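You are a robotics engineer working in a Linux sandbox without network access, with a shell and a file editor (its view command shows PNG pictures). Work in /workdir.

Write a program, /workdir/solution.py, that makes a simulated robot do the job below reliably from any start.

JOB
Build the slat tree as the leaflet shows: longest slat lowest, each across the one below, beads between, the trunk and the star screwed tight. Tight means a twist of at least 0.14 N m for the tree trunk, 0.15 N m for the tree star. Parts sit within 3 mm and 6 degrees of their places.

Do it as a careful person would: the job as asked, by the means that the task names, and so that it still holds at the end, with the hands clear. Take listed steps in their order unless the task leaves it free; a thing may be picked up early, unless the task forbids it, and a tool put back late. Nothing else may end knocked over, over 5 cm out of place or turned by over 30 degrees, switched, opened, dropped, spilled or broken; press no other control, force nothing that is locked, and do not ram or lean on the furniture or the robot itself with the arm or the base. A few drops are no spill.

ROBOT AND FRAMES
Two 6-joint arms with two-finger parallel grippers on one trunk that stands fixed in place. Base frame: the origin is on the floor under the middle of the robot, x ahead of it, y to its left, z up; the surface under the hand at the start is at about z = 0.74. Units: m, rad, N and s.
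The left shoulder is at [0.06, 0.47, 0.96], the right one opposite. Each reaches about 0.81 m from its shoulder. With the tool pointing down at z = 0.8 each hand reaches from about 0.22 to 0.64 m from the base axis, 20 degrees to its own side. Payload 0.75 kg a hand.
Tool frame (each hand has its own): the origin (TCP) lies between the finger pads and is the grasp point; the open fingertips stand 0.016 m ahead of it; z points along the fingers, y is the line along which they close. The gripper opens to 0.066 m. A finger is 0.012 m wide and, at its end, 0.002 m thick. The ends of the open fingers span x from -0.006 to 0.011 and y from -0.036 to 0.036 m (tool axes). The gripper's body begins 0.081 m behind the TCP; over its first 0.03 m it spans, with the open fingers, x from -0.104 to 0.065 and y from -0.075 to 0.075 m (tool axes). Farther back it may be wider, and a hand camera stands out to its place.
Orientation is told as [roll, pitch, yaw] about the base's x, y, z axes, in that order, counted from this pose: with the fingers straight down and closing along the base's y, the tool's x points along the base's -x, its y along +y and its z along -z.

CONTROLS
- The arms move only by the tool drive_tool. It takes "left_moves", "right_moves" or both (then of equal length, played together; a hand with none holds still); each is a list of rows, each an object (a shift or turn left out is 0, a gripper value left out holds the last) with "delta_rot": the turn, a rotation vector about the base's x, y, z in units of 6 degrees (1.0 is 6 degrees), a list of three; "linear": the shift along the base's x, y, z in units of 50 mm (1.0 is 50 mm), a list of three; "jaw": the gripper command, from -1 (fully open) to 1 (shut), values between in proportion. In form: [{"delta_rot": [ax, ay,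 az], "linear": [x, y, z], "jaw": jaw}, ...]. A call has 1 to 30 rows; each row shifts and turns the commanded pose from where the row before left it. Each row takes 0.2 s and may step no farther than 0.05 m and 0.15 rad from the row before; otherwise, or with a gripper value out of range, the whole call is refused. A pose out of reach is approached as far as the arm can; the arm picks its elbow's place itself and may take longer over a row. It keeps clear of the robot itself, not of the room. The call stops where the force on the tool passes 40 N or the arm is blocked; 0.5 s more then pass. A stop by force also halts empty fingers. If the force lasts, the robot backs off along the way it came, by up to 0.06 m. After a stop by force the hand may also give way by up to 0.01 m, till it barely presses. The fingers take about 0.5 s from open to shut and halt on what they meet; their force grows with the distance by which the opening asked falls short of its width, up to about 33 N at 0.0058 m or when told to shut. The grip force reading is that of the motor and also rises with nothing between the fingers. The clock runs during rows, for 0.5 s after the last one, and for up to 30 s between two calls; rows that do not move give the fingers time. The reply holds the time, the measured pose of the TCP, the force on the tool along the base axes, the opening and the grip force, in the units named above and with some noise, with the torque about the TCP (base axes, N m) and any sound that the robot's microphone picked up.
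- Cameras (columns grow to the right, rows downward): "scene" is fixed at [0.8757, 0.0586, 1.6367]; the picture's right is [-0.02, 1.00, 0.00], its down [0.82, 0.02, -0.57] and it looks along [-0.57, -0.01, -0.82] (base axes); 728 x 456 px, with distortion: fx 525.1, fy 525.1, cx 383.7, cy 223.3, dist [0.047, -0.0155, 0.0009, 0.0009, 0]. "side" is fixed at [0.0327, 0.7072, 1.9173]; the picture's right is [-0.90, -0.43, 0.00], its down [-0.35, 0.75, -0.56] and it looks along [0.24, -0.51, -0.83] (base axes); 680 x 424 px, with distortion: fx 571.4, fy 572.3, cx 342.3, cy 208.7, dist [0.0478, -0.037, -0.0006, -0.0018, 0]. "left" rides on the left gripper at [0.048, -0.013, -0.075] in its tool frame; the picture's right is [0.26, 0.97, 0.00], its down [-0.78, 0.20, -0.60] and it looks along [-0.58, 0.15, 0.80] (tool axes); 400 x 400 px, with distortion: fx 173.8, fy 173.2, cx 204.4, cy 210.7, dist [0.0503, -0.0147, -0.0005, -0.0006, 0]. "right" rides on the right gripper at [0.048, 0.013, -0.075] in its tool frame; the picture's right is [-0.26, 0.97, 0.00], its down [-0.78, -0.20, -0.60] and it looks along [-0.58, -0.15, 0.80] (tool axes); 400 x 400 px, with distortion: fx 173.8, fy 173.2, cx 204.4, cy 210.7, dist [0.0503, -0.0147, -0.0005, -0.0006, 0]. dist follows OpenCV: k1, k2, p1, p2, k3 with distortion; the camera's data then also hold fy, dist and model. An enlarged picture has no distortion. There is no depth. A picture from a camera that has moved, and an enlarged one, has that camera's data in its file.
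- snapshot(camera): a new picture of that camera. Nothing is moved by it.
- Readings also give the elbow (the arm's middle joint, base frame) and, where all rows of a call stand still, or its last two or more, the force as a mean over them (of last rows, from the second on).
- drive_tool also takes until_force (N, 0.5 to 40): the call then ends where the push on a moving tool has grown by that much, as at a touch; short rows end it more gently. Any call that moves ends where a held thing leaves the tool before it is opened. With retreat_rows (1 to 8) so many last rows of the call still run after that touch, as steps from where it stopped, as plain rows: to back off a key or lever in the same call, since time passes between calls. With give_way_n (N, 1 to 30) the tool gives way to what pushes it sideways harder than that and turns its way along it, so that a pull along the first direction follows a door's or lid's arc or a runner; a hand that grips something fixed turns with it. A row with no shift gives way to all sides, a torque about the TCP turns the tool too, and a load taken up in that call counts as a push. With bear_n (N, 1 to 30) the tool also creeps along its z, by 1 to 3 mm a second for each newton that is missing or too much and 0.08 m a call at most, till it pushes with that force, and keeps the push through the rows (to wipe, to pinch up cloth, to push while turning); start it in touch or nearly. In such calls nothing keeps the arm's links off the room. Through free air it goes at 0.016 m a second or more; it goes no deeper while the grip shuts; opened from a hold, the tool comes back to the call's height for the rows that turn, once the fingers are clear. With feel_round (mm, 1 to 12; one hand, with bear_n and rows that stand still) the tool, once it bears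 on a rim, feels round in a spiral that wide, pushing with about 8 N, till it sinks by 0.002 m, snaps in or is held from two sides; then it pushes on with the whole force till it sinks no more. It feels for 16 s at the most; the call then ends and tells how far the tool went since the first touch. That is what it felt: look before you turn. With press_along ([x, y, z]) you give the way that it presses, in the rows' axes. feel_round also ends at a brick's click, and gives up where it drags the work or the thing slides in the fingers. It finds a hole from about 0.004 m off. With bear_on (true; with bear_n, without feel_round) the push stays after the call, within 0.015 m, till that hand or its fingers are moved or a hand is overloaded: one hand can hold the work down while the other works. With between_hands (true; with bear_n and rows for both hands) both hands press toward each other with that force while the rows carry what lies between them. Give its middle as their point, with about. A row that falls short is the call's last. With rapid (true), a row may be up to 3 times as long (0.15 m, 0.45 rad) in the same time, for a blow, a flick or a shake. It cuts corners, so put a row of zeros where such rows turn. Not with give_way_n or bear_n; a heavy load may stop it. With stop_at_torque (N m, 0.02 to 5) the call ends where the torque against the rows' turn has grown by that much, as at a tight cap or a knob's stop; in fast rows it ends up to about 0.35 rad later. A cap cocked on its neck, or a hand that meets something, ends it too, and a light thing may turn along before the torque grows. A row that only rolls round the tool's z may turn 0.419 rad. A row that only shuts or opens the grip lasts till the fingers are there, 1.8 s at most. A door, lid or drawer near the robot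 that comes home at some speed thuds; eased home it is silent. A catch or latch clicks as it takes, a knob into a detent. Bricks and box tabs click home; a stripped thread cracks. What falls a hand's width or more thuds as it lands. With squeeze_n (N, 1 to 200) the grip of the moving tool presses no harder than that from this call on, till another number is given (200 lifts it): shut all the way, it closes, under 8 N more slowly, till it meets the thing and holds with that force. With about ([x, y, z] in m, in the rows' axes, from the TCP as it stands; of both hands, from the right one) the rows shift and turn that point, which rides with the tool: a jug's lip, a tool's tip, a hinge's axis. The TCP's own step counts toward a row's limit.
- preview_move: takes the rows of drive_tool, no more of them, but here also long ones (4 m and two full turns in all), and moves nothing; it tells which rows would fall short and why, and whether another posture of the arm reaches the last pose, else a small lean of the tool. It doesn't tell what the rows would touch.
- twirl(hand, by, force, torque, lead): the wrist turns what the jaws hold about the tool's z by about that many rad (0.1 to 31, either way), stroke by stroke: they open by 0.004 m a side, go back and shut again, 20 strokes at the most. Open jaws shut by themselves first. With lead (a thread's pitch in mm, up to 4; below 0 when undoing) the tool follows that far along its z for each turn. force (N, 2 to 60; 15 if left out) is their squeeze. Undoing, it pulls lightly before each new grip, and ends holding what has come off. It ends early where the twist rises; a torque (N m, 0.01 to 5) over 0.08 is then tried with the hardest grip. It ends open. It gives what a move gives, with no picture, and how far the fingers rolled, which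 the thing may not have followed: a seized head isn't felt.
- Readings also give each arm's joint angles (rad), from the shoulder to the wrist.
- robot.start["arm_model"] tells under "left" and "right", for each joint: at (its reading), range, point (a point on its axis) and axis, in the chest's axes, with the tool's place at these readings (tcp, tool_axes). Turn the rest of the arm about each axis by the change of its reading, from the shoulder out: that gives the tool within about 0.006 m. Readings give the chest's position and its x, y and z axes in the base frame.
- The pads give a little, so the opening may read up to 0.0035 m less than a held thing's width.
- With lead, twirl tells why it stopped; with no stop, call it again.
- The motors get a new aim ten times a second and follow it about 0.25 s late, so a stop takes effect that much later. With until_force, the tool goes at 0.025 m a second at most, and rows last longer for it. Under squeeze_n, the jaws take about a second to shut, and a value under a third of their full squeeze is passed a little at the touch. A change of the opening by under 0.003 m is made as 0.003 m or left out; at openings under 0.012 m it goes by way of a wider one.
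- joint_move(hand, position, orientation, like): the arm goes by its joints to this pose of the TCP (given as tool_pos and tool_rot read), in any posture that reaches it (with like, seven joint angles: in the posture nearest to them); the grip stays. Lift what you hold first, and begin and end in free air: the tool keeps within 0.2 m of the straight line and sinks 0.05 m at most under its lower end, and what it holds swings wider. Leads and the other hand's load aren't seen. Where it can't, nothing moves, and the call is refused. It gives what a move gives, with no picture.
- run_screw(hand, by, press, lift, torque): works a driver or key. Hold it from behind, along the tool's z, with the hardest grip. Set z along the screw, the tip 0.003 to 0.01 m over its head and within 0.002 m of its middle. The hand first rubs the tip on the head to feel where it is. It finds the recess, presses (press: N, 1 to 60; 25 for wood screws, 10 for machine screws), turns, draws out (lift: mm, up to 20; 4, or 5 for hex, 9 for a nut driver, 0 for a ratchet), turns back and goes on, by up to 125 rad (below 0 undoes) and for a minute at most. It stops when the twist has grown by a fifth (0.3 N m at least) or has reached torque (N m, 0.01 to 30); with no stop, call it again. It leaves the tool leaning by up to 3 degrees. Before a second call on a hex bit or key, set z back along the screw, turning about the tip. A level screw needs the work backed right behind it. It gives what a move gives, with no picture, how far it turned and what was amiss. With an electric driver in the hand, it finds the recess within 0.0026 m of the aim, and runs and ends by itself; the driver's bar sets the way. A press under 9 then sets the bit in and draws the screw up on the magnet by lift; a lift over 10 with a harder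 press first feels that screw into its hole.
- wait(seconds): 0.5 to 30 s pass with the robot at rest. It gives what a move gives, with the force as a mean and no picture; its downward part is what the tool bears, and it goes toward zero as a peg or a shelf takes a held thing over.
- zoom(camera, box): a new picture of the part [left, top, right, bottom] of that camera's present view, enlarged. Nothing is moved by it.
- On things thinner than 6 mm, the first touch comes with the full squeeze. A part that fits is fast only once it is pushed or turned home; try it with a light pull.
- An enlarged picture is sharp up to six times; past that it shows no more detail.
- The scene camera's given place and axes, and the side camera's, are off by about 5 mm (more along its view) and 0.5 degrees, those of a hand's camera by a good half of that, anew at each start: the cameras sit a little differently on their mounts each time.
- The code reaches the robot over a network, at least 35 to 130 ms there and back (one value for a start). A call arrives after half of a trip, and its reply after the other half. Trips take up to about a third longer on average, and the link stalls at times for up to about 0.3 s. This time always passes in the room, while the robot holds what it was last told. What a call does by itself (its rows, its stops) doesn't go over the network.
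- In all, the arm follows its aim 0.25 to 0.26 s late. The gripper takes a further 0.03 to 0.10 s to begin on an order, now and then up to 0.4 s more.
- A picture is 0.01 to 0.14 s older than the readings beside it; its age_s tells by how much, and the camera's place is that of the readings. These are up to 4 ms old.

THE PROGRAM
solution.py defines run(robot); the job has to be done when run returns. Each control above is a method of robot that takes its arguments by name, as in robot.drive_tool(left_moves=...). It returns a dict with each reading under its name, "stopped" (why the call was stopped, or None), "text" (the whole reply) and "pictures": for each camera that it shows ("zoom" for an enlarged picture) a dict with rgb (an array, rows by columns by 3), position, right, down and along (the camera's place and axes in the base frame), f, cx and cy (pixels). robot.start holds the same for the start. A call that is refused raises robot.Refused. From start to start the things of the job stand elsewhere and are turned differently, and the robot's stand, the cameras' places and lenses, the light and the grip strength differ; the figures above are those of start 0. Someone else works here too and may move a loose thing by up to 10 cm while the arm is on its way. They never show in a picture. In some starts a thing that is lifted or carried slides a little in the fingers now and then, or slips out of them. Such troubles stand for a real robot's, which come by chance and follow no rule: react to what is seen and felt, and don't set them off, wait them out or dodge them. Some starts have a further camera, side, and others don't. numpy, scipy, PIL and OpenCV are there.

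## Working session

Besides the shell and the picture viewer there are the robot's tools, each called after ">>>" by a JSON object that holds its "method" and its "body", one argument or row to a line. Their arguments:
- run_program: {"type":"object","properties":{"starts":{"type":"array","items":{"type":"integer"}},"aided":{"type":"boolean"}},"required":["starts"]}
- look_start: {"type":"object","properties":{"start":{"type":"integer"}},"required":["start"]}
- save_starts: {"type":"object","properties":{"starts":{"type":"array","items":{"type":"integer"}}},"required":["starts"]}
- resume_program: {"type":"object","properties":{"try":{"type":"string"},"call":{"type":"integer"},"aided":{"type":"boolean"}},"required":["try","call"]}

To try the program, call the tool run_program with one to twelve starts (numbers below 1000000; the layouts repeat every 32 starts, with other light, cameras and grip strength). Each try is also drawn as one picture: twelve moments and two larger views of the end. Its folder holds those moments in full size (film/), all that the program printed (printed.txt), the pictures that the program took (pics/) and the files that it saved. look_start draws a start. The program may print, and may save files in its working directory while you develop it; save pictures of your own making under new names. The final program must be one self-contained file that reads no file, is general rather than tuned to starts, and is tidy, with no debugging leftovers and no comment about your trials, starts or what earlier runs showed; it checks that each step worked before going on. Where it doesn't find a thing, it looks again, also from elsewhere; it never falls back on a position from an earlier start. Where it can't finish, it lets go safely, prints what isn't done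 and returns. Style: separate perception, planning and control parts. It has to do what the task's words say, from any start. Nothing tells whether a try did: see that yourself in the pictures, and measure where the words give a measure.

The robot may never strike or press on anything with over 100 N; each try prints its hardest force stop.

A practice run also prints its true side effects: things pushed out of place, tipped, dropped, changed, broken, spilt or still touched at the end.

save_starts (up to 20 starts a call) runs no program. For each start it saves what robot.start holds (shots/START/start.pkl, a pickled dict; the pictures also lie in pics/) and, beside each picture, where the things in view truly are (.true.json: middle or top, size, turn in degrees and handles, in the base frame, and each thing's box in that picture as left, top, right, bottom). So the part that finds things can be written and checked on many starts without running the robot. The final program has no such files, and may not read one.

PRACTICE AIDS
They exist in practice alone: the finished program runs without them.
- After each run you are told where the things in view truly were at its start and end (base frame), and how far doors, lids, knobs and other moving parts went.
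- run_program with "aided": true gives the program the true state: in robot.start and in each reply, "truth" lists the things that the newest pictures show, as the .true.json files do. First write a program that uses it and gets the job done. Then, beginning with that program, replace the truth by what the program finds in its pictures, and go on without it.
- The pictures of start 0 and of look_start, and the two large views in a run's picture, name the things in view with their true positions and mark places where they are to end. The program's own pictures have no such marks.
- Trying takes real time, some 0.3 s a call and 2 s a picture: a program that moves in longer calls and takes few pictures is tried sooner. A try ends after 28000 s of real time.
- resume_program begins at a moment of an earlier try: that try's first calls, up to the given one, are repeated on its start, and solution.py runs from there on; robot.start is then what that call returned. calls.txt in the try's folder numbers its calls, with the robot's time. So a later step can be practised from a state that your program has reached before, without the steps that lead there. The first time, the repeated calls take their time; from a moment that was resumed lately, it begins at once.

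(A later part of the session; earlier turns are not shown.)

```bash
cd /workdir; cat src/60_job*
```

```text
# ======================================================================================
# The job
# ======================================================================================

LAYERS = [layer for length in SLAT_LENGTHS for layer in (('slat', length), ('bead', 0))][:-1]
STAR_DRAG = 2.0 * DEG       # the star takes the top slat along a little as it is screwed down
PATIENCE = 7                # setbacks in one step


class Job:
    """Takes whichever step is next by the state of the tree, so that a setback only means looking again."""

    def __init__(self, robot):
        self.robot, self.world = robot, Filter()
        self.hands = self.world.hands = [Hand(robot, self.world, name) for name in ('left', 'right')]
        self.left, self.right = self.hands
        self.scene = Scene(robot, self.world)
        self.planner = Planner(self.scene)
        self.skills = Skills(self.scene, self.planner)
        self.base = self.stance = None
        self.finished = set()       # parts that are placed or tight, and checks that are passed
        self.setbacks, self.squarings, self.troubled = Counter(), Counter(), False

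    def run(self):
        while self.steps_left() and self.setbacks[self.steps_left()[0][0]] < PATIENCE:
            name, step = self.steps_left()[0]
            self.troubled = not self.attempt(name, partial(self.recover, self.setbacks[name]) if self.troubled else step)
        any(self.attempt('clear the hands', self.clear_hands) for _ in range(3))
        left = [name for name, _ in self.steps_left()]
        print('Not done: ' + '; '.join(left) if left else 'The tree is built.')

    def attempt(self, name, step):
        try:
            step()
            return True
        except Exception as trouble:
            print(f'To {name}: {trouble}')
            self.setbacks[name] += 1
            return False

    def recover(self, setbacks):
        """Backs out, takes a load aside or, if that didn't help, lays it down, and looks again."""
        for hand in self.hands:
            hand.leave()
        for hand in self.hands:
            if hand.load():
                self.put_aside(hand, keep=setbacks % 3 != 2 and hand.load().credit > 0)
        self.look_again()

    # The state of the tree

    def riders(self, thing, *kinds):
        return [rider for rider in self.world.things if thing and rider.parent is thing and rider.kind in kinds]

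    @property
    def trunk(self):
        return next(iter(self.riders(self.base, 'trunk')), None)

    @property
    def stack(self):
        return sorted(self.riders(self.trunk, 'slat', 'bead'), key=lambda part: part.local[2, 3])

    @property
    def star(self):
        return next(iter(self.riders(self.trunk, 'star')), None)

    def tip(self):
        return self.trunk.above(TRUNK_HEIGHT)

    def seat(self):
        """The height on the trunk at which the next part comes to rest."""
        return self.stack[-1].local[2, 3] + HOLDS[self.stack[-1].kind][3] if self.stack else COLLAR_HEIGHT

    def slat_yaw(self, k):
        return heading(self.stack[0].pose()) + k // 2 * np.pi / 2 + STAR_DRAG * (k == len(LAYERS) - 1 and not self.star)

    def askew(self, k):
        return wrap(self.slat_yaw(k) - heading(self.stack[k].pose()), np.pi)

    def needs_squaring(self, k):
        """The more often a slat has been set, the more leeway it gets. Under the star it cannot be reached."""
        leeway = (2.4 + 0.5 * self.squarings[k]) * DEG
        return not self.star and not any(hand.load() for hand in self.hands) and self.squarings[k] < 7 and abs(self.askew(k)) > leeway

    def steps_left(self):
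        stack, done = self.stack, self.finished
        steps = [('look round', 'survey' in done, self.survey),
                 ('set the base within reach', self.base in done and self.base in self.world.things, self.place_base),
                 ('put the trunk on the base', self.trunk, self.set_trunk),
                 ('screw the trunk tight', self.trunk in done, self.screw_trunk)]
        for k, (kind, _) in enumerate(LAYERS):
            steps.append((f'thread {kind} {k // 2 + 1}', k < len(stack), self.add_layer))
            if kind == 'slat' and k:
                steps.append((f'set slat {k // 2 + 1} across', k < len(stack) and not self.needs_squaring(k), partial(self.square, k)))
        steps += [('check the slats', 'slats' in done, self.check_slats), ('put the star on', self.star, self.set_star),
                  ('screw the star tight', self.star in done, self.screw_star), ('check the tree', 'tree' in done, self.check_tree)]
        return [(name, step) for name, is_done, step in steps if not is_done]

    # Looking

    def park(self):
        for hand in self.hands:
            hand.leave()
        for hand in self.hands:
            if not hand.load():
                self.skills.travel(hand, self.planner.parking(hand))

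    def look_from_afar(self):
        views = {name: self.scene.snapshot(name) for name in self.scene.fixed}
        for view in views.values():
            self.scene.take_stock(view)
        for point in ((0.38, -0.17), (0.38, 0.17), (0.55, -0.1), (0.55, 0.2)):
            view = self.scene.close_up('scene', np.r_[point, TABLE_Z], 0.19)
            if view:
                self.scene.take_stock(view)
        self.scene.note_clutter(views['scene'])

    def look_from(self, hand, pose):
        q = hand.joints_for(pose)
        if strain(q) < np.inf and Space(self.scene, Body.of(hand), travelling=True).gaps(q).min() > 10 * MM:
            self.skills.travel(hand, pose)
            self.scene.take_stock(self.scene.snapshot(hand.name))

    def survey(self):
        for name in self.scene.fixed:
            self.scene.take_stock(View(self.scene.cameras[name], self.robot.start['pictures'][name]))
        self.park()
        self.look_from_afar()
        for hand in self.hands:
            hand.grip(FULL_GAP)
            for pose in self.planner.viewpoints(hand):
                self.look_from(hand, pose)
            self.park()
        self.finished.add('survey')

    def locate_tree(self):
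        """Makes sure of the place and heading of what has been built so far."""
        base = self.base
        self.world.loosen(base, spread(1, 3))
        views = [view for view in (self.scene.close_up(name, base.above(0.1), 0.19) for name in self.scene.fixed) if view]
        if not any(self.scene.measure(view, base)[base] > 0 for view in views):
            if not any(self.scene.relocate(view, base, 0.12) for view in views) and self.trunk in self.finished:
                raise Setback('the tree is not to be seen')
        self.planner.work_spot = base.place()[:2]

    def inspect_top(self):
        """A loose trunk or star may have come off its pin, and a part that was lost may have gone over it."""
        for part in (self.star, self.trunk):
            if part and part not in self.finished:
                if self.scene.watch(self.scene.cameras, part.above(HOLDS[part.kind][3] / 2), 0.6 * HOLDS[part.kind][3], part)[part] < 0:
                    self.world.forget(part)
        if not self.trunk:
            kind, length, pin, height = 'trunk', 0, self.base, STUD_TOP - 8 * MM
        elif len(self.stack) < len(LAYERS):
            kind, length, pin, height = *LAYERS[len(self.stack)], self.trunk, self.seat()
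        else:
            kind, length, pin, height = 'star', 0, self.trunk, TRUNK_HEIGHT - 9 * MM
        if not self.star and not any(hand.load() for hand in self.hands) and pin in self.finished:
            options = [(frame((0, 0, height), turn_z(yaw)), ON_PIN, length) for yaw in (ANY_YAW[:12] if kind in SKEWS else [0])]
            views = (self.scene.close_up(name, pin.above(height + HOLDS[kind][3] / 2), 0.11) for name in self.scene.cameras)
            any(view and self.scene.adopt(view, kind, options, pin) for view in views)

    def look_again(self):
        self.park()
        if self.trunk:
            self.locate_tree()
        if self.base in self.world.things:
            self.inspect_top()
        self.look_from_afar()

    def find(self, kind, length=0):
        """The part of a kind that a hand holds, else the one that lies nearest to the work."""
        def candidates():
            held = [hand.load() for hand in self.hands if hand.load() and hand.load().kind == kind]
            loose = [thing for thing in self.scene.loose(kind, length) if thing.credit > 0]
            spot = self.planner.work_spot
            return held or sorted(loose, key=lambda thing: (
                len(thing.witnesses) < 2, self.planner.tried[thing], norm(thing.place()[:2] - spot) if kind == 'bead' else 0))

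        for hand in self.hands:
            for pose in self.planner.viewpoints(hand):
                if not candidates() and not hand.load():
                    self.look_from(hand, pose)
        if not candidates():
            raise Setback(f'no {kind} is to be seen')
        return candidates()[0]

    # Fetching

    def fetch(self, thing, target, hands):
        """Ends with the thing in a hand that can bring it to the target, if need be by way of the table."""
        for _ in range(3):
            if thing.parent is None:
                grasp = self.planner.grasp_for(thing, target, hands)
                self.planner.tried.update([thing, grasp and (thing, grasp.style)])
                if grasp is None:
                    raise Setback(f'the {thing.kind} is out of reach')
                self.skills.make_way(Body(grasp.hand, grasp.opening), grasp.approach(), np.r_[self.planner.work_spot, TABLE_Z])
                self.skills.pick(grasp)
            hand = next(hand for hand in self.hands if hand.load() is thing)
            if not target or (hand in hands and self.planner.lowering(hand, thing, thing.local, target)[0] < np.inf):
                return hand
            self.put_aside(hand, target, hands)
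        raise Setback(f'no grasp of the {thing.kind} serves')

    def put_aside(self, hand, target=None, hands=(), keep=False):
        load = hand.load()
        place = self.planner.resting_place(hand, load, load.local, target, hands)
        if place is None and not keep:
            raise Setback(f'there is no place to lay the {load.kind} down')
        if place:
            (self.skills.carry_over if keep else self.skills.set_down)(hand, place)

    def hold_base(self, hand, stance=None):
        """Has a hand press on the base, in a given stance or in the best one."""
        if hand.way_out and stance in (None, self.stance):
            return self.skills.check_hold(hand, self.base)
        hand.leave()
        stances = [stance] if stance else [(hand, *option[1:]) for option in self.planner.presses(hand, self.base)]
        if not stances:
            raise Setback('there is no room to hold the base')
        self.stance = stances[0]
        self.skills.hold_down(hand, self.base, *self.stance[1:])

    # The leaflet's steps

    def place_base(self):
        base = self.find('base')
        if base.parent is None:
            self.planner.choose_work_spot(base)
            for thing in self.planner.in_the_way():
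                self.put_aside(self.fetch(thing, None, self.hands))
        spot = np.r_[self.planner.work_spot, TABLE_Z]
        if base.parent or norm(base.place() - spot) > 3 * MM:
            target = Target(spot.copy)
            self.skills.set_down(self.fetch(base, target, self.hands), target)
        self.base = base
        self.finished.add(base)

    def collar_plan(self):
        """A stance in which one hand holds the base, and the other hand's stroke on the collar."""
        stances = [(hand, *option[1:]) for hand in self.hands for option in self.planner.presses(hand, self.base)[:16:2]]
        for hand, yaw, lean in [self.stance] + stances:
            rivals = Body(hand, PRESS_GAP).balls(hand.joints_for(press_pose(self.base, yaw, lean)))
            stroke = self.planner.collar_stroke(hand.other(), self.base, self.trunk, rivals)
            if stroke:
                return (hand, yaw, lean), stroke
        raise Setback("there is no room to reach the trunk's collar")

    def mount(self, part, pin, height):
        self.world.reset(part, frame((0, 0, height), turn_z(heading(part.pose()) - heading(pin.pose()))), pin, ON_PIN * (1, 1, 1, 1, 1, 0.3))

    def set_on(self, part, pin, height):
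        """Lets a threaded part down on its pin. Held from above, it gets a first turn and stays in the fingers."""
        target = Target(lambda: pin.above(height), spared=self.world.family(self.base), upright=part.kind == 'star', screwed=True)
        hand = self.fetch(part, target, [self.right])
        if pin is self.base:
            self.hold_base(self.left)
        self.skills.thread(hand, target, pin, 2.5 * MM)
        self.hold_base(self.left)
        from_above = slant(part.local) < 8 * DEG
        self.mount(part, pin, part.place()[2] - pin.place()[2])
        hand.way_out = [shifted(hand.pose(), 55 * MM * UP)]
        if from_above:
            self.skills.stroke(hand, part, 2.5)
        else:
            hand.leave()

    def take_hold(self, grasp, period):
        """Has the fingers shut on a part that is to be turned, with the wrist wound back."""
        self.hold_base(self.left)
        if grasp.hand.way_out:
            grasp.hand.opening = grasp.opening
            self.skills.regrip(grasp, self.base, period)
            self.skills.check_hold(self.left, self.base)
        else:
            self.skills.approach(grasp)
            if not grasp.hand.holds(grasp.width):
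                raise Setback(f'the fingers missed the {grasp.thing.kind}')

    def set_trunk(self):
        self.set_on(self.find('trunk'), self.base, STUD_TOP)

    def screw_trunk(self):
        trunk, hand = self.trunk, self.right
        grasp = Grasp(hand, trunk, hand.azimuth(trunk.place()) + 2.5 - heading(trunk.pose()), 0)
        for _ in range(10):
            if trunk.local[2, 3] < BASE_HEIGHT + 1 * MM:
                break
            self.take_hold(grasp, 5.1)
            grasp.opening = 18 * MM
            if self.skills.stroke(hand, trunk, 2.55):
                break
        hand.leave()
        stance, stroke = self.collar_plan()
        holder = stance[0]
        holder.other().leave()
        self.hold_base(holder, stance)
        if not any(self.skills.wrench(holder.other(), self.base, *stroke) > 0.18 for _ in range(5)):
            raise Setback('the trunk is not tight yet')
        self.finished.add(trunk)
        holder.leave()

    def add_layer(self):
        k, seat = len(self.stack), self.seat()
        part = self.find(*LAYERS[k])
        if k == 0:
            yaws = self.planner.first_heading(self.left, self.base, part, self.tip()) + ANY_YAW[::6]
        else:
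            yaws = self.slat_yaw(k) + ANY_YAW[::12] if part.kind == 'slat' else ANY_YAW
        target = Target(self.tip, yaws, TRUNK_HEIGHT - seat, self.world.family(self.base))
        hand = self.fetch(part, target, self.hands)
        self.skills.thread(hand, target, self.trunk, 5 * MM)
        self.mount(part, self.trunk, seat)
        try:
            hand.leave()
            self.world.loosen(self.base, spread(0.7))
            self.scene.watch([hand.other().name], part.place(), max(0.6 * part.length, 40 * MM), part)
            self.skills.sight(hand, part, part.place, 0)
        except Setback:
            self.world.forget(part)
            raise

    def square(self, k):
        """Sets a slat across the one below by shutting the fingers on it. What lies on it may turn along."""
        slat = self.stack[k]
        self.measure_slats()
        if not self.needs_squaring(k):
            return
        self.squarings[k] += 1
        grasp = self.planner.squaring(slat, np.clip(self.askew(k), -10 * DEG, 10 * DEG), self.world.family(self.base))
        if grasp:
            self.skills.make_way(Body(grasp.hand, grasp.opening), grasp.approach(), self.tip())
            self.skills.approach(grasp)
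            if grasp.hand.holds(grasp.width):
                turned = frame(axes=turn_z(wrap(heading(grasp.hand.pose()) - heading(slat.pose()), np.pi)))
                for part in self.stack[k:]:
                    part.local = part.local @ turned
            grasp.hand.leave()
            self.measure_slats()

    def measure_slats(self):
        self.world.loosen(self.base, spread(0.7))
        for slat in self.stack[::2]:
            self.world.loosen(slat, spread(0.2, 3))
        return self.scene.watch(self.scene.cameras, self.trunk.above(0.1), 0.13, self.base)

    def check_slats(self):
        verdicts = self.measure_slats()
        if any(verdicts[slat] < 0 for slat in self.stack[::2]):
            raise Setback('not all slats are to be seen in their places')
        self.finished.add('slats')

    def set_star(self):
        self.set_on(self.find('star'), self.trunk, TRUNK_HEIGHT)

    def screw_star(self):
        star, hand = self.star, self.right
        grasp = min((Grasp(hand, star, yaw, 0) for yaw in (0, np.pi)), key=lambda grasp: abs(hand.joints_for(grasp.pose())[5] + 1.2))
        grasp.opening, grasp.hover = FULL_GAP, 52 * MM
        for _ in range(24):
            self.take_hold(grasp, np.pi)
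            if self.skills.stroke(hand, star, 2.4):
                self.finished.add(star)
                return
        raise Setback('the star does not come tight')

    def check_tree(self):
        self.park()
        self.locate_tree()
        self.check_slats()
        if any(abs(self.askew(k)) > 6 * DEG for k in range(2, len(LAYERS), 2)):
            raise Setback('a slat is not square to the others')
        self.finished.add('tree')

    def clear_hands(self):
        for hand in self.hands:
            hand.leave()
            if hand.load():
                self.put_aside(hand)
        self.park()


def run(robot):
    Job(robot).run()
```

```bash
cd /workdir; cat src/40_space* src/42_plan*
```

```text
# ======================================================================================
# Planning, 1: clearances and routes
# ======================================================================================

TRAVEL_ROOM = 18 * MM


def strain(q):
    """How awkward a posture is; infinite near a joint's end, the arm's full stretch or a straight wrist."""
    if q[1] > -0.17 or not 0.38 < q[2] < 2.4 or not 0.25 < q[4] < 2.1 or np.abs(q).max() > 2.95:
        return np.inf
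    return 2 * max(0, 0.75 - q[2]) + 2 * max(0, 0.6 - q[4]) + 0.25 * abs(q[3]) + 0.08 * abs(q[5])


def level(yaw):
    return np.array([np.cos(yaw), np.sin(yaw), 0.0])


def far_side(marks, y):
    """How far out the table is known to be free; the leaflet may stand a little askew."""
    return (marks[:, 0] - 0.14 * np.abs(y[:, None] - marks[:, 1])).max(1)


class Body:
    """An arm with its fingers at some opening and perhaps a load, as balls."""

    def __init__(self, hand, gap, load=None, grip=None):
        self.hand, self.load = hand, load
        fingers = np.repeat(FINGER_BALLS + (0, gap / 2, 0, 0), 2, axis=0)
        fingers[::2, 1] *= -1
        self.riders = fingers[::-1]
        if load is not None:
            self.riders = np.vstack([self.riders, carry_balls(grip, balls_of(load.kind, load.length))])

    @classmethod
    def of(cls, hand):
        load = hand.load()
        return cls(hand, hand.gap, load, load and load.local)

    def balls(self, q):
        arm = self.hand.body_balls(q) + (0, 0, 0, 4 * MM)
        return np.vstack([arm, carry_balls(self.hand.arm.true_pose(q), self.riders)])


class Space:
    """The room as one body may use it. Past the farthest parts stands the leaflet, which leans back."""

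    def __init__(self, scene, body, spared=(), rivals=None, travelling=False):
        """Fingertips and load may touch the spared things. Rivals are balls of the other arm."""
        self.body, self.hand, self.marks, self.rivals = body, body.hand, scene.marks(), rivals
        self.travelling = travelling
        pieces = [(None, DECK.planes)]
        for thing in scene.world.things:
            if thing is not body.load and thing.parent not in [hand.tool for hand in scene.world.hands]:
                pieces += [(thing, solid.planes @ inverse(thing.pose())) for solid in thing.solids]
        self.planes = np.concatenate([planes for _, planes in pieces])
        self.starts = np.cumsum([0] + [len(planes) for _, planes in pieces[:-1]])
        count = len(body.balls(self.hand.arm.read))
        self.first_load = count - len(body.riders) + 2 * len(FINGER_BALLS)
        self.spared = np.outer(np.arange(count) >= self.first_load - 20, [thing in spared for thing, _ in pieces])

    def gaps(self, q):
        """Each ball's distance from the nearest obstacle."""
        balls = self.body.balls(q)
        x, y, z, radii = balls.T
        things = np.maximum.reduceat(balls[:, :3] @ self.planes[:, :3].T + self.planes[:, 3], self.starts, axis=1)
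        wall = far_side(self.marks, y) + 0.055 + 0.45 * (z - TABLE_Z)
        floor = z - TABLE_Z + (-12 * MM if self.travelling else 8 * MM)
        if not self.travelling:
            floor[self.first_load:] = np.inf
        gaps = np.minimum(np.where(self.spared, np.inf, things).min(1), np.minimum(wall - x, floor))
        if self.rivals is not None:
            gaps = np.minimum(gaps, (cdist(balls[:, :3], self.rivals[:, :3]) - self.rivals[:, 3]).min(1))
        if self.travelling and self.body.load is not None:     # a load is kept over the table
            k = self.first_load
            gaps[k] = min(gaps[k], x[k] + radii[k] + 2 * TRAVEL_ROOM - self.marks[:, 0].min())
        return gaps - radii

    def costs(self, poses):
        """Costs of a row of tool poses, as far as they are within reach and touch nothing."""
        costs, last = [], None
        for pose in poses:
            q = self.hand.joints_for(pose)
            if strain(q) == np.inf or (last is not None and np.abs(q - last).max() > 0.9):
                break
            room, last = self.gaps(q).min(), q
            if room < 2 * MM:
                break
            costs.append(strain(q) + max(0.0, 1 - room / (10 * MM)))
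        return costs

    def cost(self, poses):
        costs = self.costs(poses)
        return max(costs) if len(costs) == len(poses) else np.inf


class Router:
    """Finds a way through free air as straight legs in joint space, by a lazy graph search."""

    LEVERS = np.array([0.6, 0.6, 0.5, 0.25, 0.25, 0.12])

    def __init__(self, scene, hand, goal, room):
        other = hand.other()
        self.hand, self.ends, self.room, self.random = hand, [hand.arm.read, goal], room, scene.world.random
        self.space = Space(scene, Body.of(hand), rivals=Body.of(other).balls(other.arm.read), travelling=True)
        self.limits = [(self.space.body.balls(q)[:, :3], self.space.gaps(q) - 2 * MM) for q in self.ends]

    def free(self, q):
        """Near either end a ball may have as little room as it has there."""
        centres = self.space.body.balls(q)[:, :3]
        needed = [gaps + 0.1 * (self.room >= TRAVEL_ROOM) * np.linalg.norm(centres - there, axis=1) for there, gaps in self.limits]
        return (self.space.gaps(q) >= np.minimum(np.minimum(*needed), self.room)).all()

    def free_leg(self, a, b):
        count = int(np.abs(b - a) @ self.LEVERS / (15 * MM)) + 2
        return all(self.free(a + (b - a) * k / count) for k in self.random.permutation(np.arange(1, count)))

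    def stops(self):
        stops = []
        for q in self.ends:
            pose = self.hand.arm.true_pose(q)
            stops += [self.hand.arm.joints_for(shifted(pose, rise * UP - back * level(q[0])))
                      for rise in (0.05, 0.12, 0.2, 0.28) for back in (0, 0.06, 0.14)]
            stops += [self.hand.arm.joints_for(shifted(pose, 0.012 * UP + 0.08 * level(k * np.pi / 4))) for k in range(8)]
            stops += [self.hand.arm.joints_for(frame(pose[:3, 3] + shift, turn_z(yaw) @ pose[:3, :3]))
                      for *shift, yaw in self.random.normal((0, 0, 0.05, 0), (0.05, 0.07, 0.04, 0.4), (40, 4))]
        for share in self.random.random(80):
            blend = (1 - share) * self.ends[0] + share * self.ends[1]
            stops.append(blend + self.random.normal((0, -0.35, 0.1, 0, 0, 0), (0.3, 0.3, 0.35, 0.5, 0.4, 0.5)))
        return [q for q in stops if strain(q) < np.inf and self.free(q)]

    def route(self):
        """The stops on the way, with the goal, or None."""
        if self.free_leg(*self.ends):
            return self.ends[1:]
        stops, checked = np.array(self.ends + self.stops()), set()
        lengths = cdist(stops * self.LEVERS, stops * self.LEVERS) + 0.1
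        lengths[0, 1] = lengths[1, 0] = np.inf
        while True:
            distances, before = dijkstra(lengths, indices=1, return_predecessors=True)
            if distances[0] == np.inf:
                return None
            way = [0]
            while way[-1] != 1:
                way.append(before[way[-1]])
            for a, b in zip(way, way[1:]):
                if (a, b) not in checked and not self.free_leg(stops[a], stops[b]):
                    lengths[a, b] = lengths[b, a] = np.inf
                    break
                checked.add((a, b))
            else:
                return list(stops[way[1:]])


# ======================================================================================
# Planning, 2: grasps, stances and places
# ======================================================================================

HOVER = 35 * MM
PRESS_GAP, PRESSING_TIPS = 14 * MM, (8 * MM, 0, FINGERTIP)
ANY_YAW = np.arange(24) * 15 * DEG
LEANS = np.array([0, 15, -15, 25, -25, 35, -35, 43, 50]) * DEG
# The hand's opening, the part's width in it, and the heights of the fingertips and of the part's top.
HOLDS = {'slat': (42 * MM, SLAT_WIDTH, 2 * MM, SLAT_HEIGHT),
         'bead': (38 * MM, 2 * BEAD_RADIUS, 2 * MM, BEAD_HEIGHT),
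         'base': (30 * MM, 7.7 * MM, BASE_HEIGHT + 2 * MM, STUD_TOP),
         'trunk': (30 * MM, 2 * ROD_RADIUS, TRUNK_HEIGHT - 46 * MM, TRUNK_HEIGHT),
         'star': (42 * MM, STAR_THICKNESS, 29 * MM, STAR_HEIGHT)}
# Out at the end of the reach a flat part may be taken askew (turn, roll): the fingers set it straight.
SKEWS = {'slat': [(s * a, t * b) for a, b in ((0, 7), (0, 11), (0, 15), (10, 0), (10, 7), (14, 11)) for s in (-1, 1) for t in (-1, 1)],
         'star': [(s * a, t * b) for a, b in ((14, 0), (28, 0), (28, 6), (36, 8)) for s in (-1, 1) for t in (-1, 1)]}
# Where on its axis a lying part is pinched, and its width there.
GIRDLES = {'bead': (BEAD_HEIGHT / 2, 2 * BEAD_RADIUS), 'trunk': (100 * MM, 2 * ROD_RADIUS), 'star': (47.6 * MM, 53 * MM)}
BACK_TO_TCP = frame((0, 0, -PAD))


def pinch_rise(lean):
    """How far the pinch lies above the lowest corner of the fingertips."""
    return (FINGERTIP - PAD) * np.cos(lean) + 7 * MM * abs(np.sin(lean))


class Grasp:
    """A hand's pose at an upright part, and the part's pose in the hand once that is shut."""

    def __init__(self, hand, thing, yaw, lean, offset=0.0, skew=0.0, roll=0.0):
        self.hand, self.thing, self.style = hand, thing, (hand.name, lean, offset)
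        self.opening, self.width, tips, top = HOLDS[thing.kind]
        self.hover = top - tips + HOVER
        if roll and thing.kind == 'slat':       # the upper fingertip must still reach down the slat's side
            self.opening, tips = self.width + 10 * MM + 40 * MM * abs(skew), 0.7 * MM
        pinch = np.array([offset, 0, tips + pinch_rise(lean)])
        self.grip = inverse(frame(pinch, tool_axes(0, lean)) @ BACK_TO_TCP)
        self.local = frame(turn_z(yaw) @ pinch + UP * self.opening / 2 * abs(np.sin(roll)),
                           turn_z(skew) @ turn_x(roll) @ tool_axes(yaw, lean)) @ BACK_TO_TCP
        self.cost = 0.5 * abs(lean) + 12 * abs(offset) + 3 * abs(skew) + 6 * abs(roll)

    def pose(self, rise=0.0):
        return shifted(self.thing.pose() @ self.local, rise * UP)

    def approach(self):
        return [self.pose(rise) for rise in np.linspace(self.hover, 0, 2 + int(self.hover / (25 * MM)))]


class SideGrasp(Grasp):
    """A grasp of a lying part. The fingers lean toward its underside, which for a bead may be either end."""

    def __init__(self, hand, thing, lean, flipped):
        self.hand, self.thing, self.style, self.cost = hand, thing, (hand.name, lean, 0.0), 0.0
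        height, self.width = GIRDLES[thing.kind]
        self.opening, self.hover = min(self.width + 20 * MM, FULL_GAP), 55 * MM
        pose = thing.pose() @ (frame((0, 0, BEAD_HEIGHT), turn_x(np.pi)) if flipped else np.eye(4))
        pinch, yaw = carry(pose, (0, 0, height)), np.arctan2(-pose[1, 2], -pose[0, 2])
        pinch[2] = max(pinch[2], TABLE_Z + 1.5 * MM + pinch_rise(lean))
        tool = frame(pinch, tool_axes(yaw + np.pi * (lean < 0), lean)) @ BACK_TO_TCP
        self.local, self.grip = inverse(thing.pose()) @ tool, inverse(tool) @ pose


class Target:
    """Where a load has to come down: on a point, with one of some headings, and how deep from there."""

    def __init__(self, point, yaws=ANY_YAW, depth=0.0, spared=(), upright=False, screwed=False, tilt=np.eye(3)):
        self.point, self.yaws, self.depth, self.spared, self.tilt = point, yaws, depth, spared, tilt
        self.upright, self.screwed = upright, screwed      # to be held from above; to be turned clockwise then
        self.offset = np.zeros(3)

    def pose(self, yaw, rise=0.0):
        return frame(self.point() + self.offset + rise * UP, turn_z(yaw) @ self.tilt)

    def sunk(self, load):
        return self.point()[2] - load.place()[2]


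def press_pose(base, yaw, lean):
    """Both fingertips on the base's top, near the rim."""
    axes = tool_axes(yaw, lean)
    return frame(base.above(BASE_HEIGHT) - 38 * MM * level(yaw) - axes @ PRESSING_TIPS, axes)


def press_approach(base, yaw, lean):
    pose = press_pose(base, yaw, lean)
    return [shifted(pose, MM * (up * UP - back * level(yaw))) for up, back in ((35, 55), (14, 10), (7, 2), (2, 0))]


def collar_pose(base, yaw, lean, back=0.0):
    return frame(base.above(BASE_HEIGHT + 20 * MM), tool_axes(yaw, lean)) @ frame((0, 0, -back))


class Planner:
    def __init__(self, scene):
        self.scene, self.hands = scene, scene.world.hands
        self.work_spot, self.parkings = None, {}
        self.tried = Counter()      # things and their styles of grasp, so that a repeat may differ

    def lowering(self, hand, thing, grip, target, start=None):
        """The cost, the heading and the depth of the best way down to a target with a load."""
        if target.upright and slant(grip) > 8 * DEG:
            return np.inf, None, None
        space = Space(self.scene, Body(hand, HOLDS[thing.kind][1], thing, grip), target.spared)
        rises = np.r_[HOVER, HOVER / 2, -np.linspace(0, target.depth, int(np.ceil(target.depth / (10 * MM))) + 1)]
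        options, best = [], (np.inf, None, None)
        for yaw in target.yaws:
            q = hand.joints_for(target.pose(yaw, HOVER) @ inverse(grip))
            if start is not None and target.screwed and slant(grip) < 8 * DEG:
                options.append((strain(q), abs(q[5] + 2.4), yaw))
            else:
                options.append((strain(q), 0 if start is None else 0.4 * np.abs(q - start)[3:].max(), yaw))
        for least, detour, yaw in sorted(options, key=lambda option: option[0] + option[1]):
            if least + detour >= best[0]:
                break
            costs = space.costs([target.pose(yaw, rise) @ inverse(grip) for rise in rises])
            if len(costs) >= min(len(rises), 6):
                depth = -rises[len(costs) - 1]
                cost = max(costs[:3]) + detour + 15 * max(0.0, target.depth - depth - 45 * MM)
                best = min(best, (cost, yaw, depth), key=lambda option: option[0])
        return best

    def grasps(self, thing, hands):
        if thing.lying():
            return [SideGrasp(hand, thing, lean, flipped) for hand in hands for lean in np.r_[LEANS, -DEG, 56 * DEG]
                    for flipped in {False, thing.kind == 'bead'}]
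        flat = thing.kind in SKEWS
        offsets = [d for d in np.array([0, 20, -20, 38, -38]) * MM if abs(d) <= max(0, thing.length / 2 - 35 * MM)]
        skews = np.array([(0, 0)] + sorted(set(SKEWS.get(thing.kind, [])))) * DEG
        return [Grasp(hand, thing, yaw, lean, offset, *skew) for hand in hands for lean in LEANS
                for yaw in ((0, np.pi) if flat else ANY_YAW) for offset in offsets for skew in skews]

    def best_grasp(self, options, use=lambda grasp: 0.0, spared=(), rivals=None):
        """The cheapest of some grasps, counting the cost of what is to be done with it; or None."""
        ranked = sorted(((grasp.cost + strain(grasp.hand.joints_for(grasp.pose())), grasp) for grasp in options),
                        key=lambda option: option[0])
        best, best_cost, uses, spaces = None, np.inf, {}, {}
        for least, grasp in ranked:
            if least >= best_cost:
                break
            if least + uses.get(grasp.style, 0) >= best_cost:
                continue
            key = grasp.hand, grasp.opening
            if key not in spaces:
                spaces[key] = Space(self.scene, Body(*key), (grasp.thing, *spared), rivals)
            cost = grasp.cost + spaces[key].cost(grasp.approach())
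            if cost < best_cost:
                if grasp.style not in uses:
                    uses[grasp.style] = use(grasp)
                if cost + uses[grasp.style] < best_cost:
                    best, best_cost = grasp, cost + uses[grasp.style]
        return best

    def grasp_for(self, thing, target, hands):
        """A grasp that serves the target, else one by which the part can be laid where another does."""
        options = self.grasps(thing, [hand for hand in self.hands if not hand.load()])
        for grasp in options:
            grasp.cost += 0.3 * self.tried[thing, grasp.style]
        direct = target and self.best_grasp([grasp for grasp in options if grasp.hand in hands],
                                            lambda grasp: self.lowering(grasp.hand, thing, grasp.grip, target)[0])
        return direct or self.best_grasp(
            options, lambda grasp: 0 if self.resting_place(grasp.hand, thing, grasp.grip, target, hands) else np.inf)

    def squaring(self, slat, angle, tree):
        """A grasp of a threaded slat that turns it about the trunk by an angle as the fingers shut."""
        options = [Grasp(hand, slat, yaw, lean, offset) for hand in self.hands for yaw in (0, np.pi) for lean in LEANS
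                   for offset in np.array([0, 15, -15, 28, -28, 42, -42, 56, -56]) * MM if abs(offset) < slat.length / 2 - 16 * MM]
        for grasp in options:
            grasp.local = frame(axes=turn_z(angle)) @ grasp.local
            grasp.hover = max(grasp.hover, TRUNK_HEIGHT - slat.local[2, 3] + 20 * MM)
        return self.best_grasp(options, spared=[thing for thing in tree if thing.place()[2] < slat.place()[2]])

    def free_places(self, thing):
        """Poses on the table, amid the kit's other parts and clear of them, of the work and of strange things."""
        marks, own = self.scene.marks(), balls_of(thing.kind, thing.length)
        low, high = np.maximum(marks.min(0), (0.27, -1)), marks.max(0)
        others = np.vstack([other.balls() for other in self.scene.world.things if other is not thing]
                           + [np.r_[self.work_spot, TABLE_Z, 0.085], self.scene.clutter])
        for x in np.arange(low[0], high[0], 0.02):
            for y in np.arange(low[1], high[1], 0.02):
                for yaw in ANY_YAW[::2]:
                    balls = carry_balls(resting((x, y), yaw), own)
                    places = balls[:, :2]
                    if (cdist(places, others[:, :2]) - balls[:, 3:] - others[:, 3]).min() < 18 * MM:
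                        continue
                    if (places >= low).all() and (places <= high).all() and (places[:, 0] < far_side(marks, places[:, 1])).all():
                        yield resting((x, y), yaw)

    def resting_place(self, hand, thing, grip, target=None, hands=()):
        """A target on the table for a load, from where a grasp serves the true target; or None.

        A bead that is held from the side may be set on its rim, from where it tips upright.
        """
        seconds = [Grasp(other, thing, 0, lean) for other in hands for lean in LEANS] if target else []
        seconds = [(grasp.cost + self.lowering(grasp.hand, thing, grasp.grip, target)[0], grasp) for grasp in seconds]
        seconds = sorted((option for option in seconds if option[0] < np.inf), key=lambda option: option[0])[:3]
        steepest = 56 * DEG if grip[0, 2] < 0 else 35 * DEG
        tipping = np.clip(slant(grip) - steepest + 10 * DEG, 0, 35 * DEG) if thing.kind == 'bead' and slant(grip) > steepest else 0
        tilt, options = turn(tipping * unit(np.cross(UP, grip[2, :3]))), []
        for pose in self.free_places(thing):
            cost = strain(hand.joints_for(pose @ frame(axes=tilt) @ inverse(grip))) + 2 * norm(pose[:2, 3] - thing.place()[:2])
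            cost += 10 * max(0.0, 0.16 - norm(pose[:2, 3] - self.work_spot))
            if cost < np.inf and not target:
                options.append((cost, pose, None, None))
            for use, grasp in seconds if cost < np.inf else []:
                for yaw in (0, np.pi) if thing.kind in SKEWS else ANY_YAW[::3]:
                    again = pose @ frame(axes=turn_z(yaw)) @ grasp.local
                    options.append((cost + use + strain(grasp.hand.joints_for(again)), pose, grasp, again))
        for cost, pose, grasp, again in sorted(options, key=lambda option: option[0])[:300]:
            place = Target((pose[:3, 3] + 9 * MM * np.sin(tipping) * UP).copy, [heading(pose)], tilt=tilt)
            if cost < np.inf and self.lowering(hand, thing, grip, place)[0] < np.inf and (
                    grasp is None or Space(self.scene, Body(grasp.hand, grasp.opening), [thing]).cost(
                        [shifted(again, grasp.hover * UP), again]) < 1.5):
                return place
        return None

    def choose_work_spot(self, base):
        """Where both hands reach the tree's top, on the table and with room around it."""
        left, right = self.hands
        others = [(thing, thing.balls()) for thing in self.scene.world.things if thing is not base]
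        front = max(0.32, self.scene.marks()[:, 0].min() + 0.018)

        def cost(spot):
            point = np.r_[spot, TABLE_Z]
            total = 200 * max(0, right.distance(point) - 0.515) + 8 * max(0, left.distance(point) - 0.57)
            total += 20 * max(0, 0.47 - right.distance(point)) + 6 * max(0, 0.34 - spot[0])
            for thing, balls in others:
                room = (np.linalg.norm(balls[:, :2] - spot, axis=1) - balls[:, 3]).min() - BASE_RADIUS
                if thing.kind in ('bead', 'slat'):
                    total += 0.6 * (room < 12 * MM) + 5 * np.clip(50 * MM - room, 0, 40 * MM)
                else:
                    total += 30 * max(0, (30 if thing.kind == 'holder' else 75) * MM - room)
            return total + 0.3 * (norm(spot - base.place()[:2]) > 1 * MM)

        spots = [np.array([x, y]) for x in front + np.arange(0, 0.09, 0.01) for y in np.arange(-0.14, 0.05, 0.01)]
        self.work_spot = min(spots + [base.place()[:2]], key=cost)

    def tree_balls(self):
        """The room that the tree will take."""
        foot = np.r_[self.work_spot, TABLE_Z]
        return np.vstack([carry_balls(frame(foot), balls_of('base', 0)), np.c_[foot + rings([(0.07, 0.075)], 14), np.full(14, 0.022)],
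                          [np.r_[foot + z * UP, radius] for z, radius in ((0.11, 0.06), (0.15, 0.045), (0.19, 0.03))]])

    def in_the_way(self):
        """The beads and slats that lie where the base is to stand, or that the tree would bar from the hands."""
        def barred(thing):
            balls = thing.balls()
            room = (np.linalg.norm(balls[:, :2] - self.work_spot, axis=1) - balls[:, 3]).min() - BASE_RADIUS
            return room < 10 * MM or (room < 0.12 and not self.best_grasp(self.grasps(thing, self.hands), rivals=self.tree_balls()))

        return [thing for thing in self.scene.world.things if thing.kind in ('bead', 'slat') and thing.parent is None and barred(thing)]

    def presses(self, hand, base):
        """Costs, headings and leans with which a hand can hold the base down, the best first."""
        space, azimuth = Space(self.scene, Body(hand, PRESS_GAP), [base]), hand.azimuth(base.place())
        options = [(space.cost(press_approach(base, azimuth + turned, lean)) + 4 * lean + abs(turned), azimuth + turned, lean)
                   for turned in np.arange(-48, 49, 4) * DEG for lean in (56 * DEG, 61 * DEG)]
        return sorted(option for option in options if option[0] < np.inf)

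    def first_heading(self, hand, base, slat, tip):
        """A heading of the lowest slat that lets a hand thread both ways and later reach the base between them."""
        grips = [inverse(Grasp(hand, slat, yaw, lean).local) for lean in LEANS for yaw in (0, np.pi)]

        def threading(yaw):
            return min([4] + [strain(hand.joints_for(frame(tip + HOVER * UP, turn_z(yaw)) @ inverse(grip))) for grip in grips])

        options = [(cost + 8 * abs(off) + threading(yaw + off + 45 * DEG) + threading(yaw + off - 45 * DEG), yaw + off)
                   for cost, yaw, _ in self.presses(hand, base) for off in (-3 * DEG, 0, 3 * DEG)]
        return min(options, default=(0, hand.azimuth(tip)))[1] + 45 * DEG

    def collar_stroke(self, hand, base, trunk, rivals):
        """Heading, lean and sweep of a clockwise stroke on the trunk's collar, or None."""
        space = Space(self.scene, Body(hand, 42 * MM), [base, trunk], rivals)
        best = np.inf, None
        for lean in np.array([56, 52, -48]) * DEG:
            for sweep in np.array([36, 24]) * DEG:
                for yaw in hand.azimuth(base.place()) + np.arange(-40, 100, 8) * DEG + (lean < 0) * np.pi:
                    poses = [collar_pose(base, yaw, lean, back) for back in (0.07, 0.035, 0)]
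                    poses += [collar_pose(base, yaw - share * sweep, lean) for share in (0.33, 0.67, 1)]
                    poses += [collar_pose(base, yaw - sweep, lean, back) for back in (0.035, 0.07)]
                    cost = space.cost(poses) - 2 * sweep + 0.5 * (lean < 0)
                    if cost < best[0]:
                        best = cost, (yaw, lean, sweep)
        return best[1]

    def parking(self, hand):
        """A pose high over the table's edge that hides little from the fixed cameras."""
        table = np.stack(np.meshgrid(np.arange(0.22, 0.62, 0.03), np.arange(-0.3, 0.34, 0.03), [TABLE_Z]), -1).reshape(-1, 3)

        def hiding(pose):
            balls, total = Body(hand, FULL_GAP).balls(hand.joints_for(pose)), 0.0
            for name in self.scene.fixed:
                gaps, along = ray_gaps(self.scene.cameras[name].given[:3, 3], table, balls[:, :3])
                total += ((gaps < balls[:, 3] + 10 * MM) & (along < 1)).any(1).mean() * (1 if name == 'scene' else 0.3)
            return total

        if hand not in self.parkings:
            places = np.array([(0.22, 0.27, 1.03), (0.17, 0.2, 1.03), (0.3, 0.3, 1.12), (0.36, 0.45, 1.02)]) * (1, hand.side, 1)
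            poses = [frame(place, tool_axes(hand.azimuth(place), 0)) for place in places]
            self.parkings[hand] = poses[np.argmin([hiding(pose) + 0.03 * (k > 0) for k, pose in enumerate(poses)])]
        return self.parkings[hand]

    def standby(self, hand, point, rivals):
        """A pose that faces the point and keeps well clear of the other arm's balls."""
        space = Space(self.scene, Body(hand, FULL_GAP), rivals=rivals, travelling=True)
        for distance in (0.24, 0.29, 0.35):
            for turned in np.array([25, 45, 5]) * DEG:
                yaw = hand.azimuth(point) - hand.side * turned
                pose = frame(np.r_[point[:2], 0.96] - distance * level(yaw), tool_axes(yaw, 12 * DEG))
                q = hand.joints_for(pose)
                if strain(q) < np.inf and space.gaps(q).min() > 30 * MM:
                    return pose
        return self.parking(hand)

    def viewpoints(self, hand):
        """Poses that show the table from many sides and so tell the arm's errors apart."""
        return [frame((x, y * hand.side, z), tool_axes(-yaw * hand.side * DEG, 0)) for x, y, z, yaw in (
            (0.33, 0.25, 1.0, -50), (0.36, 0.3, 0.93, 0), (0.35, 0.13, 0.98, 50), (0.3, 0.1, 0.9, 115))]
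```

```bash
cd /workdir; cat dev/y1.py dev/ed.py dev/build.py dev/tr.sh; ls runs
```

```text
# ---- dev wrapper: logging only ----
import pickle,time,traceback,os
np.set_printoptions(precision=1,suppress=True,linewidth=200)
LOG=[];REPLAY=None;STOP=None;RESUME=None;HOOK=None
import glob,io,sys
if os.path.exists('/workdir/dev/opt.py'): exec(open('/workdir/dev/opt.py').read())
def folder(n):
    a,_,b=str(n).partition('.');return glob.glob('/workdir/runs/%03d_start%s'%(int(a),b or '*'))[0]
class Halt(BaseException): pass
class Spy:
    def __init__(s,r):
        s.r=r;s.start=r.start;s.Refused=r.Refused;s.tag='';s.n=0;s.old=[];s.clock=0;s.depth=0;s.out=open('trace.txt','w');s.truth=None;s.skip=None
        if REPLAY:
            d=folder(REPLAY[0]);s.start=pickle.load(open(d+'/start.pkl','rb'))
            s.old=[e for f in sorted(glob.glob(d+'/log_*.pkl')) for e in pickle.load(open(f,'rb'))];s.old=([None]*(s.old[0]['n']-1)+s.old)[:REPLAY[1]]
    def say(s,*a): print('%4d %5.0f %s'%(s.n,s.clock,' '*s.depth),*a,file=s.out,flush=True)
    def __getattr__(s,n):
        def f(**k):
            if s.n<len(s.old):
                e=s.old[s.n];assert (e['kind']=='pic')==(n in('snapshot','zoom')),(s.n,n)
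                r=e['r'] if e['kind']=='move' else dict(pictures={'zoom' if n=='zoom' else k['camera']:e['pic']},truth=e['truth'])
                if s.n==len(s.old)-1: s.say('-- live from here')
            else: r=getattr(s.r,n)(**k)
            s.n+=1;s.clock=r.get('clock',s.clock)
            if n in('snapshot','zoom'): LOG.append(dict(kind='pic',tag=s.tag,cam=k['camera'],pic=list(r['pictures'].values())[0],truth=r.get('truth'),n=s.n));s.truth=r.get('truth')
            else:
                LOG.append(dict(kind='move',tag=s.tag,call=n,args=k,r={a:b for a,b in r.items() if a!='pictures'},n=s.n))
                odd=[l for l in r['text'].split('\n') if any(w in l.lower() for w in('sound','heard','thud','click','crack','short'))]
                if r['stopped'] or odd: s.say('!!',r['stopped'],odd)
            return r
        return f
def label(x):
    if isinstance(x,Hand): return x.name
    if isinstance(x,Thing): return x.kind+('%d'%round(x.length/MM) if x.length else '')
    if isinstance(x,Grasp): return 'G(%s %s lean%.0f off%.0f c%.2f)'%(x.hand.name,label(x.thing),x.style[1]/DEG,x.style[2]/MM,x.cost)
    if isinstance(x,(float,np.floating)): return '%.3g'%x
    if isinstance(x,(int,str,bool,np.bool_)): return str(x)
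    if isinstance(x,np.ndarray) and x.shape==(4,4): return str((x[:3,3]/MM).round().astype(int))
    return ''
NAMES={'tree slat':'slat','barrel bead':'bead','cast stone base':'base','tree trunk':'trunk','tree star':'star','trunk holder':'holder'}
def instrument(spy,job):
    def wrapm(cls,name,after=None):
        g=getattr(cls,name)
        def f(self,*a,**k):
            spy.say(name,*[l for l in map(label,a) if l]);spy.depth+=1;old=spy.tag;spy.tag=name
            try:
                r=g(self,*a,**k)
                if after: spy.say('=',after(self,a,r))
                return r
            except Setback as e:
                if not hasattr(e,'said'): e.said=1;spy.say('SETBACK',e)
                raise
            finally: spy.depth-=1;spy.tag=old
        setattr(cls,name,f)
    inv=lambda s,a,r:' '.join('%s(%d,%d)'%(label(t),t.credit,len(t.witnesses)) for t in s.world.things)
    for n in 'survey look_again'.split(): wrapm(Job,n,inv)
    for n in 'recover inspect_top check_slats locate_tree place_base set_trunk screw_trunk add_layer square set_star screw_star check_tree clear_hands put_aside'.split():
        if hasattr(Job,n): wrapm(Job,n)
    def wrapq(cls,name,after):
        g=getattr(cls,name)
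        def f(self,*a,**k):
            r=g(self,*a,**k);spy.say(name,after(self,a,r));return r
        setattr(cls,name,f)
    wrapm(Skills,'pick',lambda s,a,r:('gap %.1f'%(a[0].hand.gap/MM),'in hand',str((a[0].thing.local[:3,3]-a[0].grip[:3,3])/MM),str(turn_vector(a[0].thing.local[:3,:3]@a[0].grip[:3,:3].T)/DEG)))
    for n in 'set_down thread hold_down regrip'.split(): wrapm(Skills,n)
    wrapm(Skills,'wrench',lambda s,a,r:r)
    wrapq(Skills,'line_up',lambda s,a,r:(r,str(a[0].miss(a[1](0),a[0].load().local[:3,3])/MM)))
    wrapq(Skills,'stroke',lambda s,a,r:(r,a[0].twist,'q6 %.2f'%a[0].arm.read[5],'z %.1f'%(a[1].local[2,3]/MM)))
    wrapq(Hand,'press',lambda s,a,r:'%s %s lag %s z %.1f'%(s.name,a[0]/MM,s.lag/MM,(s.load() or s.tool).place()[2]/MM))
    wrapq(Hand,'roll',lambda s,a,r:'%.2f %s %s q6 %.2f'%(a[0],r,s.twist,s.arm.read[5]))
    wrapq(Scene,'relocate',lambda s,a,r:r)
    wrapq(Skills,'enter',lambda s,a,r:(r,str((a[0].load().place()-a[1].point())/MM)))
    wrapq(Job,'measure_slats',lambda s,a,r:str(np.array([s.askew(k) for k in range(2,len(s.stack),2)])/DEG))
    wrapq(Hand,'holds',lambda s,a,r:(r,s.gap))
    def record(view,sightings):
        W=job.world;e=LOG[-1] if LOG else None
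        if e and e['kind']=='pic':
            e.update(campose=view.camera.pose(),white=view.camera.white,things=[(t.kind,t.length,t.pose()) for t in W.things],tools=[(h.pose(),h.gap) for h in W.hands])
    g0=Scene.study
    def study(self,view):
        t0=time.process_time();b=view.camera.pose();S=g0(self,view);d=inverse(b)@view.camera.pose();record(view,S)
        spy.say('. %s%s %.1fmm %.1fdeg'%(view.camera.name[:2],'z' if view.lens.distortion is None else '',norm(d[:3,3])/MM,norm(turn_vector(d[:3,:3]))/DEG),' '.join('%s%d%s'%(t.kind[:2].upper() if q.missing else t.kind[:2],min(9,q.share*10),'' if q.missing else '!' if q.amiss else '' if q.seen else '?') for t,q in S.items() if q.points>=8),'%.1fs'%(time.process_time()-t0))
        return S
    Scene.study=study
    for n in('measure','take_stock'):
        def mk(g):
            def f(self,view,*a):
                r=g(self,view,*a)
                if view: record(view,None)
                return r
            return f
        setattr(Scene,n,mk(getattr(Scene,n)))
    p0=Job.attempt
    def attempt(self,name,step):
        if STOP and STOP in name: raise Halt()
        with open('state_%04d.pkl'%spy.n,'wb') as f: Pk(f).dump((name,job.__dict__))
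        def traced():
            try: step()
            except Setback as e:
                if not hasattr(e,'said'): spy.say('SETBACK',e)
                raise
            except Exception: spy.say('CRASH',traceback.format_exc()[-1500:]);print('CRASH');raise
        return p0(self,name,traced)
    Job.attempt=attempt
    u0=Filter.restore
    g1=Filter.update
    def update(self,view,things):
        S=g1(self,view,things)
        if sys._getframe(1).f_code.co_name=='measure': spy.say('  again',' '.join('%s%d%s(%d)'%(t.kind[:2].upper() if q.missing else t.kind[:2],min(9,q.share*10),'!'*(q.amiss and not q.missing),q.merit) for t,q in S.items() if q.points>=8))
        return S
    Filter.update=update
class Pk(pickle.Pickler):
    def persistent_id(s,o):
        if isinstance(o,Spy): return 'robot'
        if isinstance(o,type) and globals().get(o.__name__) is o and o.__module__==__name__: return 'c:'+o.__name__
def restore(spy,run,n):
    class Un(pickle.Unpickler):
        def persistent_load(s,p): return spy if p=='robot' else globals()[p[2:]]
    name,d=Un(open(folder(run)+'/state_%04d.pkl'%n,'rb')).load()
    job=Job.__new__(Job);job.__dict__.update(d);spy.n=n
    return job
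def run(robot):
    spy=Spy(robot);t0=time.time()
    try:
        job=restore(spy,*RESUME) if RESUME else Job(spy)
        instrument(spy,job)
        if HOOK: HOOK(job,spy)
        job.run()
    except Halt: print('halted')
    except Exception: print(traceback.format_exc()[-900:])
    finally:
        print('calls',spy.n,'sim %.0f'%spy.clock,'real %.0f'%(time.time()-t0),'cpu %.0f'%time.process_time())
        LOG[:]=[shrink(e) for e in LOG]
        pickle.dump(spy.start,open('start.pkl','wb'))
        for k in range(0,len(LOG),120): pickle.dump(LOG[k:k+120],open('log_%02d.pkl'%(k//120),'wb'))
def shrink(e): return e
def sub(p,a,b):
    p='/workdir/src/'+p+'.py';s=open(p).read()
    assert s.count(a)==1,(p,s.count(a),a)
    open(p,'w').write(s.replace(a,b))
def between(p,a,b,new):
    p='/workdir/src/'+p+'.py';s=open(p).read();i=s.index(a);j=s.index(b,i) if b else len(s);open(p,'w').write(s[:i]+new+s[j:])
import sys,glob
parts=sorted(glob.glob('/workdir/src/[1-6]*.py'))
if len(sys.argv)>1: parts=[p for p in parts if '/6' not in p or sys.argv[1].startswith('y')]+(['/workdir/dev/xp.py'] if sys.argv[1].startswith('x') else [])+['/workdir/dev/%s.py'%sys.argv[1]]
s=''.join(open(p).read() for p in parts)
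compile(s,'solution.py','exec');open('/workdir/solution.py','w').write(s);print(len(s.splitlines()),'lines')
#!/bin/bash
# tr.sh RUN.START FROM TO [exclude pattern]
r=$(printf %03d ${1%.*}); awk -v a=$2 -v b=$3 '$1+0>=a && $1+0<=b' /workdir/runs/${r}_start${1#*.}/trace.txt | cut -c1-${W:-125} | grep -Ev "${4:-press }"
003_start25
004_start25
005_start25
006_start25
007_start19
008_start19
009_start19
010_start19
011_start19
012_start19
013_start19
014_start19
015_start19
016_start19
017_start19
018_start19
019_start19
020_start19
021_start32
021_start33
021_start37
021_start47
021_start48
021_start55
021_start59
021_start61
022_start32
022_start33
022_start35
022_start36
022_start37
022_start38
022_start39
022_start40
022_start41
022_start42
022_start43
022_start44
023_start19
024_start37
024_start39
024_start40
024_start42
024_start43
024_start44
025_start45
025_start46
025_start49
025_start50
025_start51
025_start52
025_start53
025_start54
025_start56
025_start57
025_start58
025_start60
```

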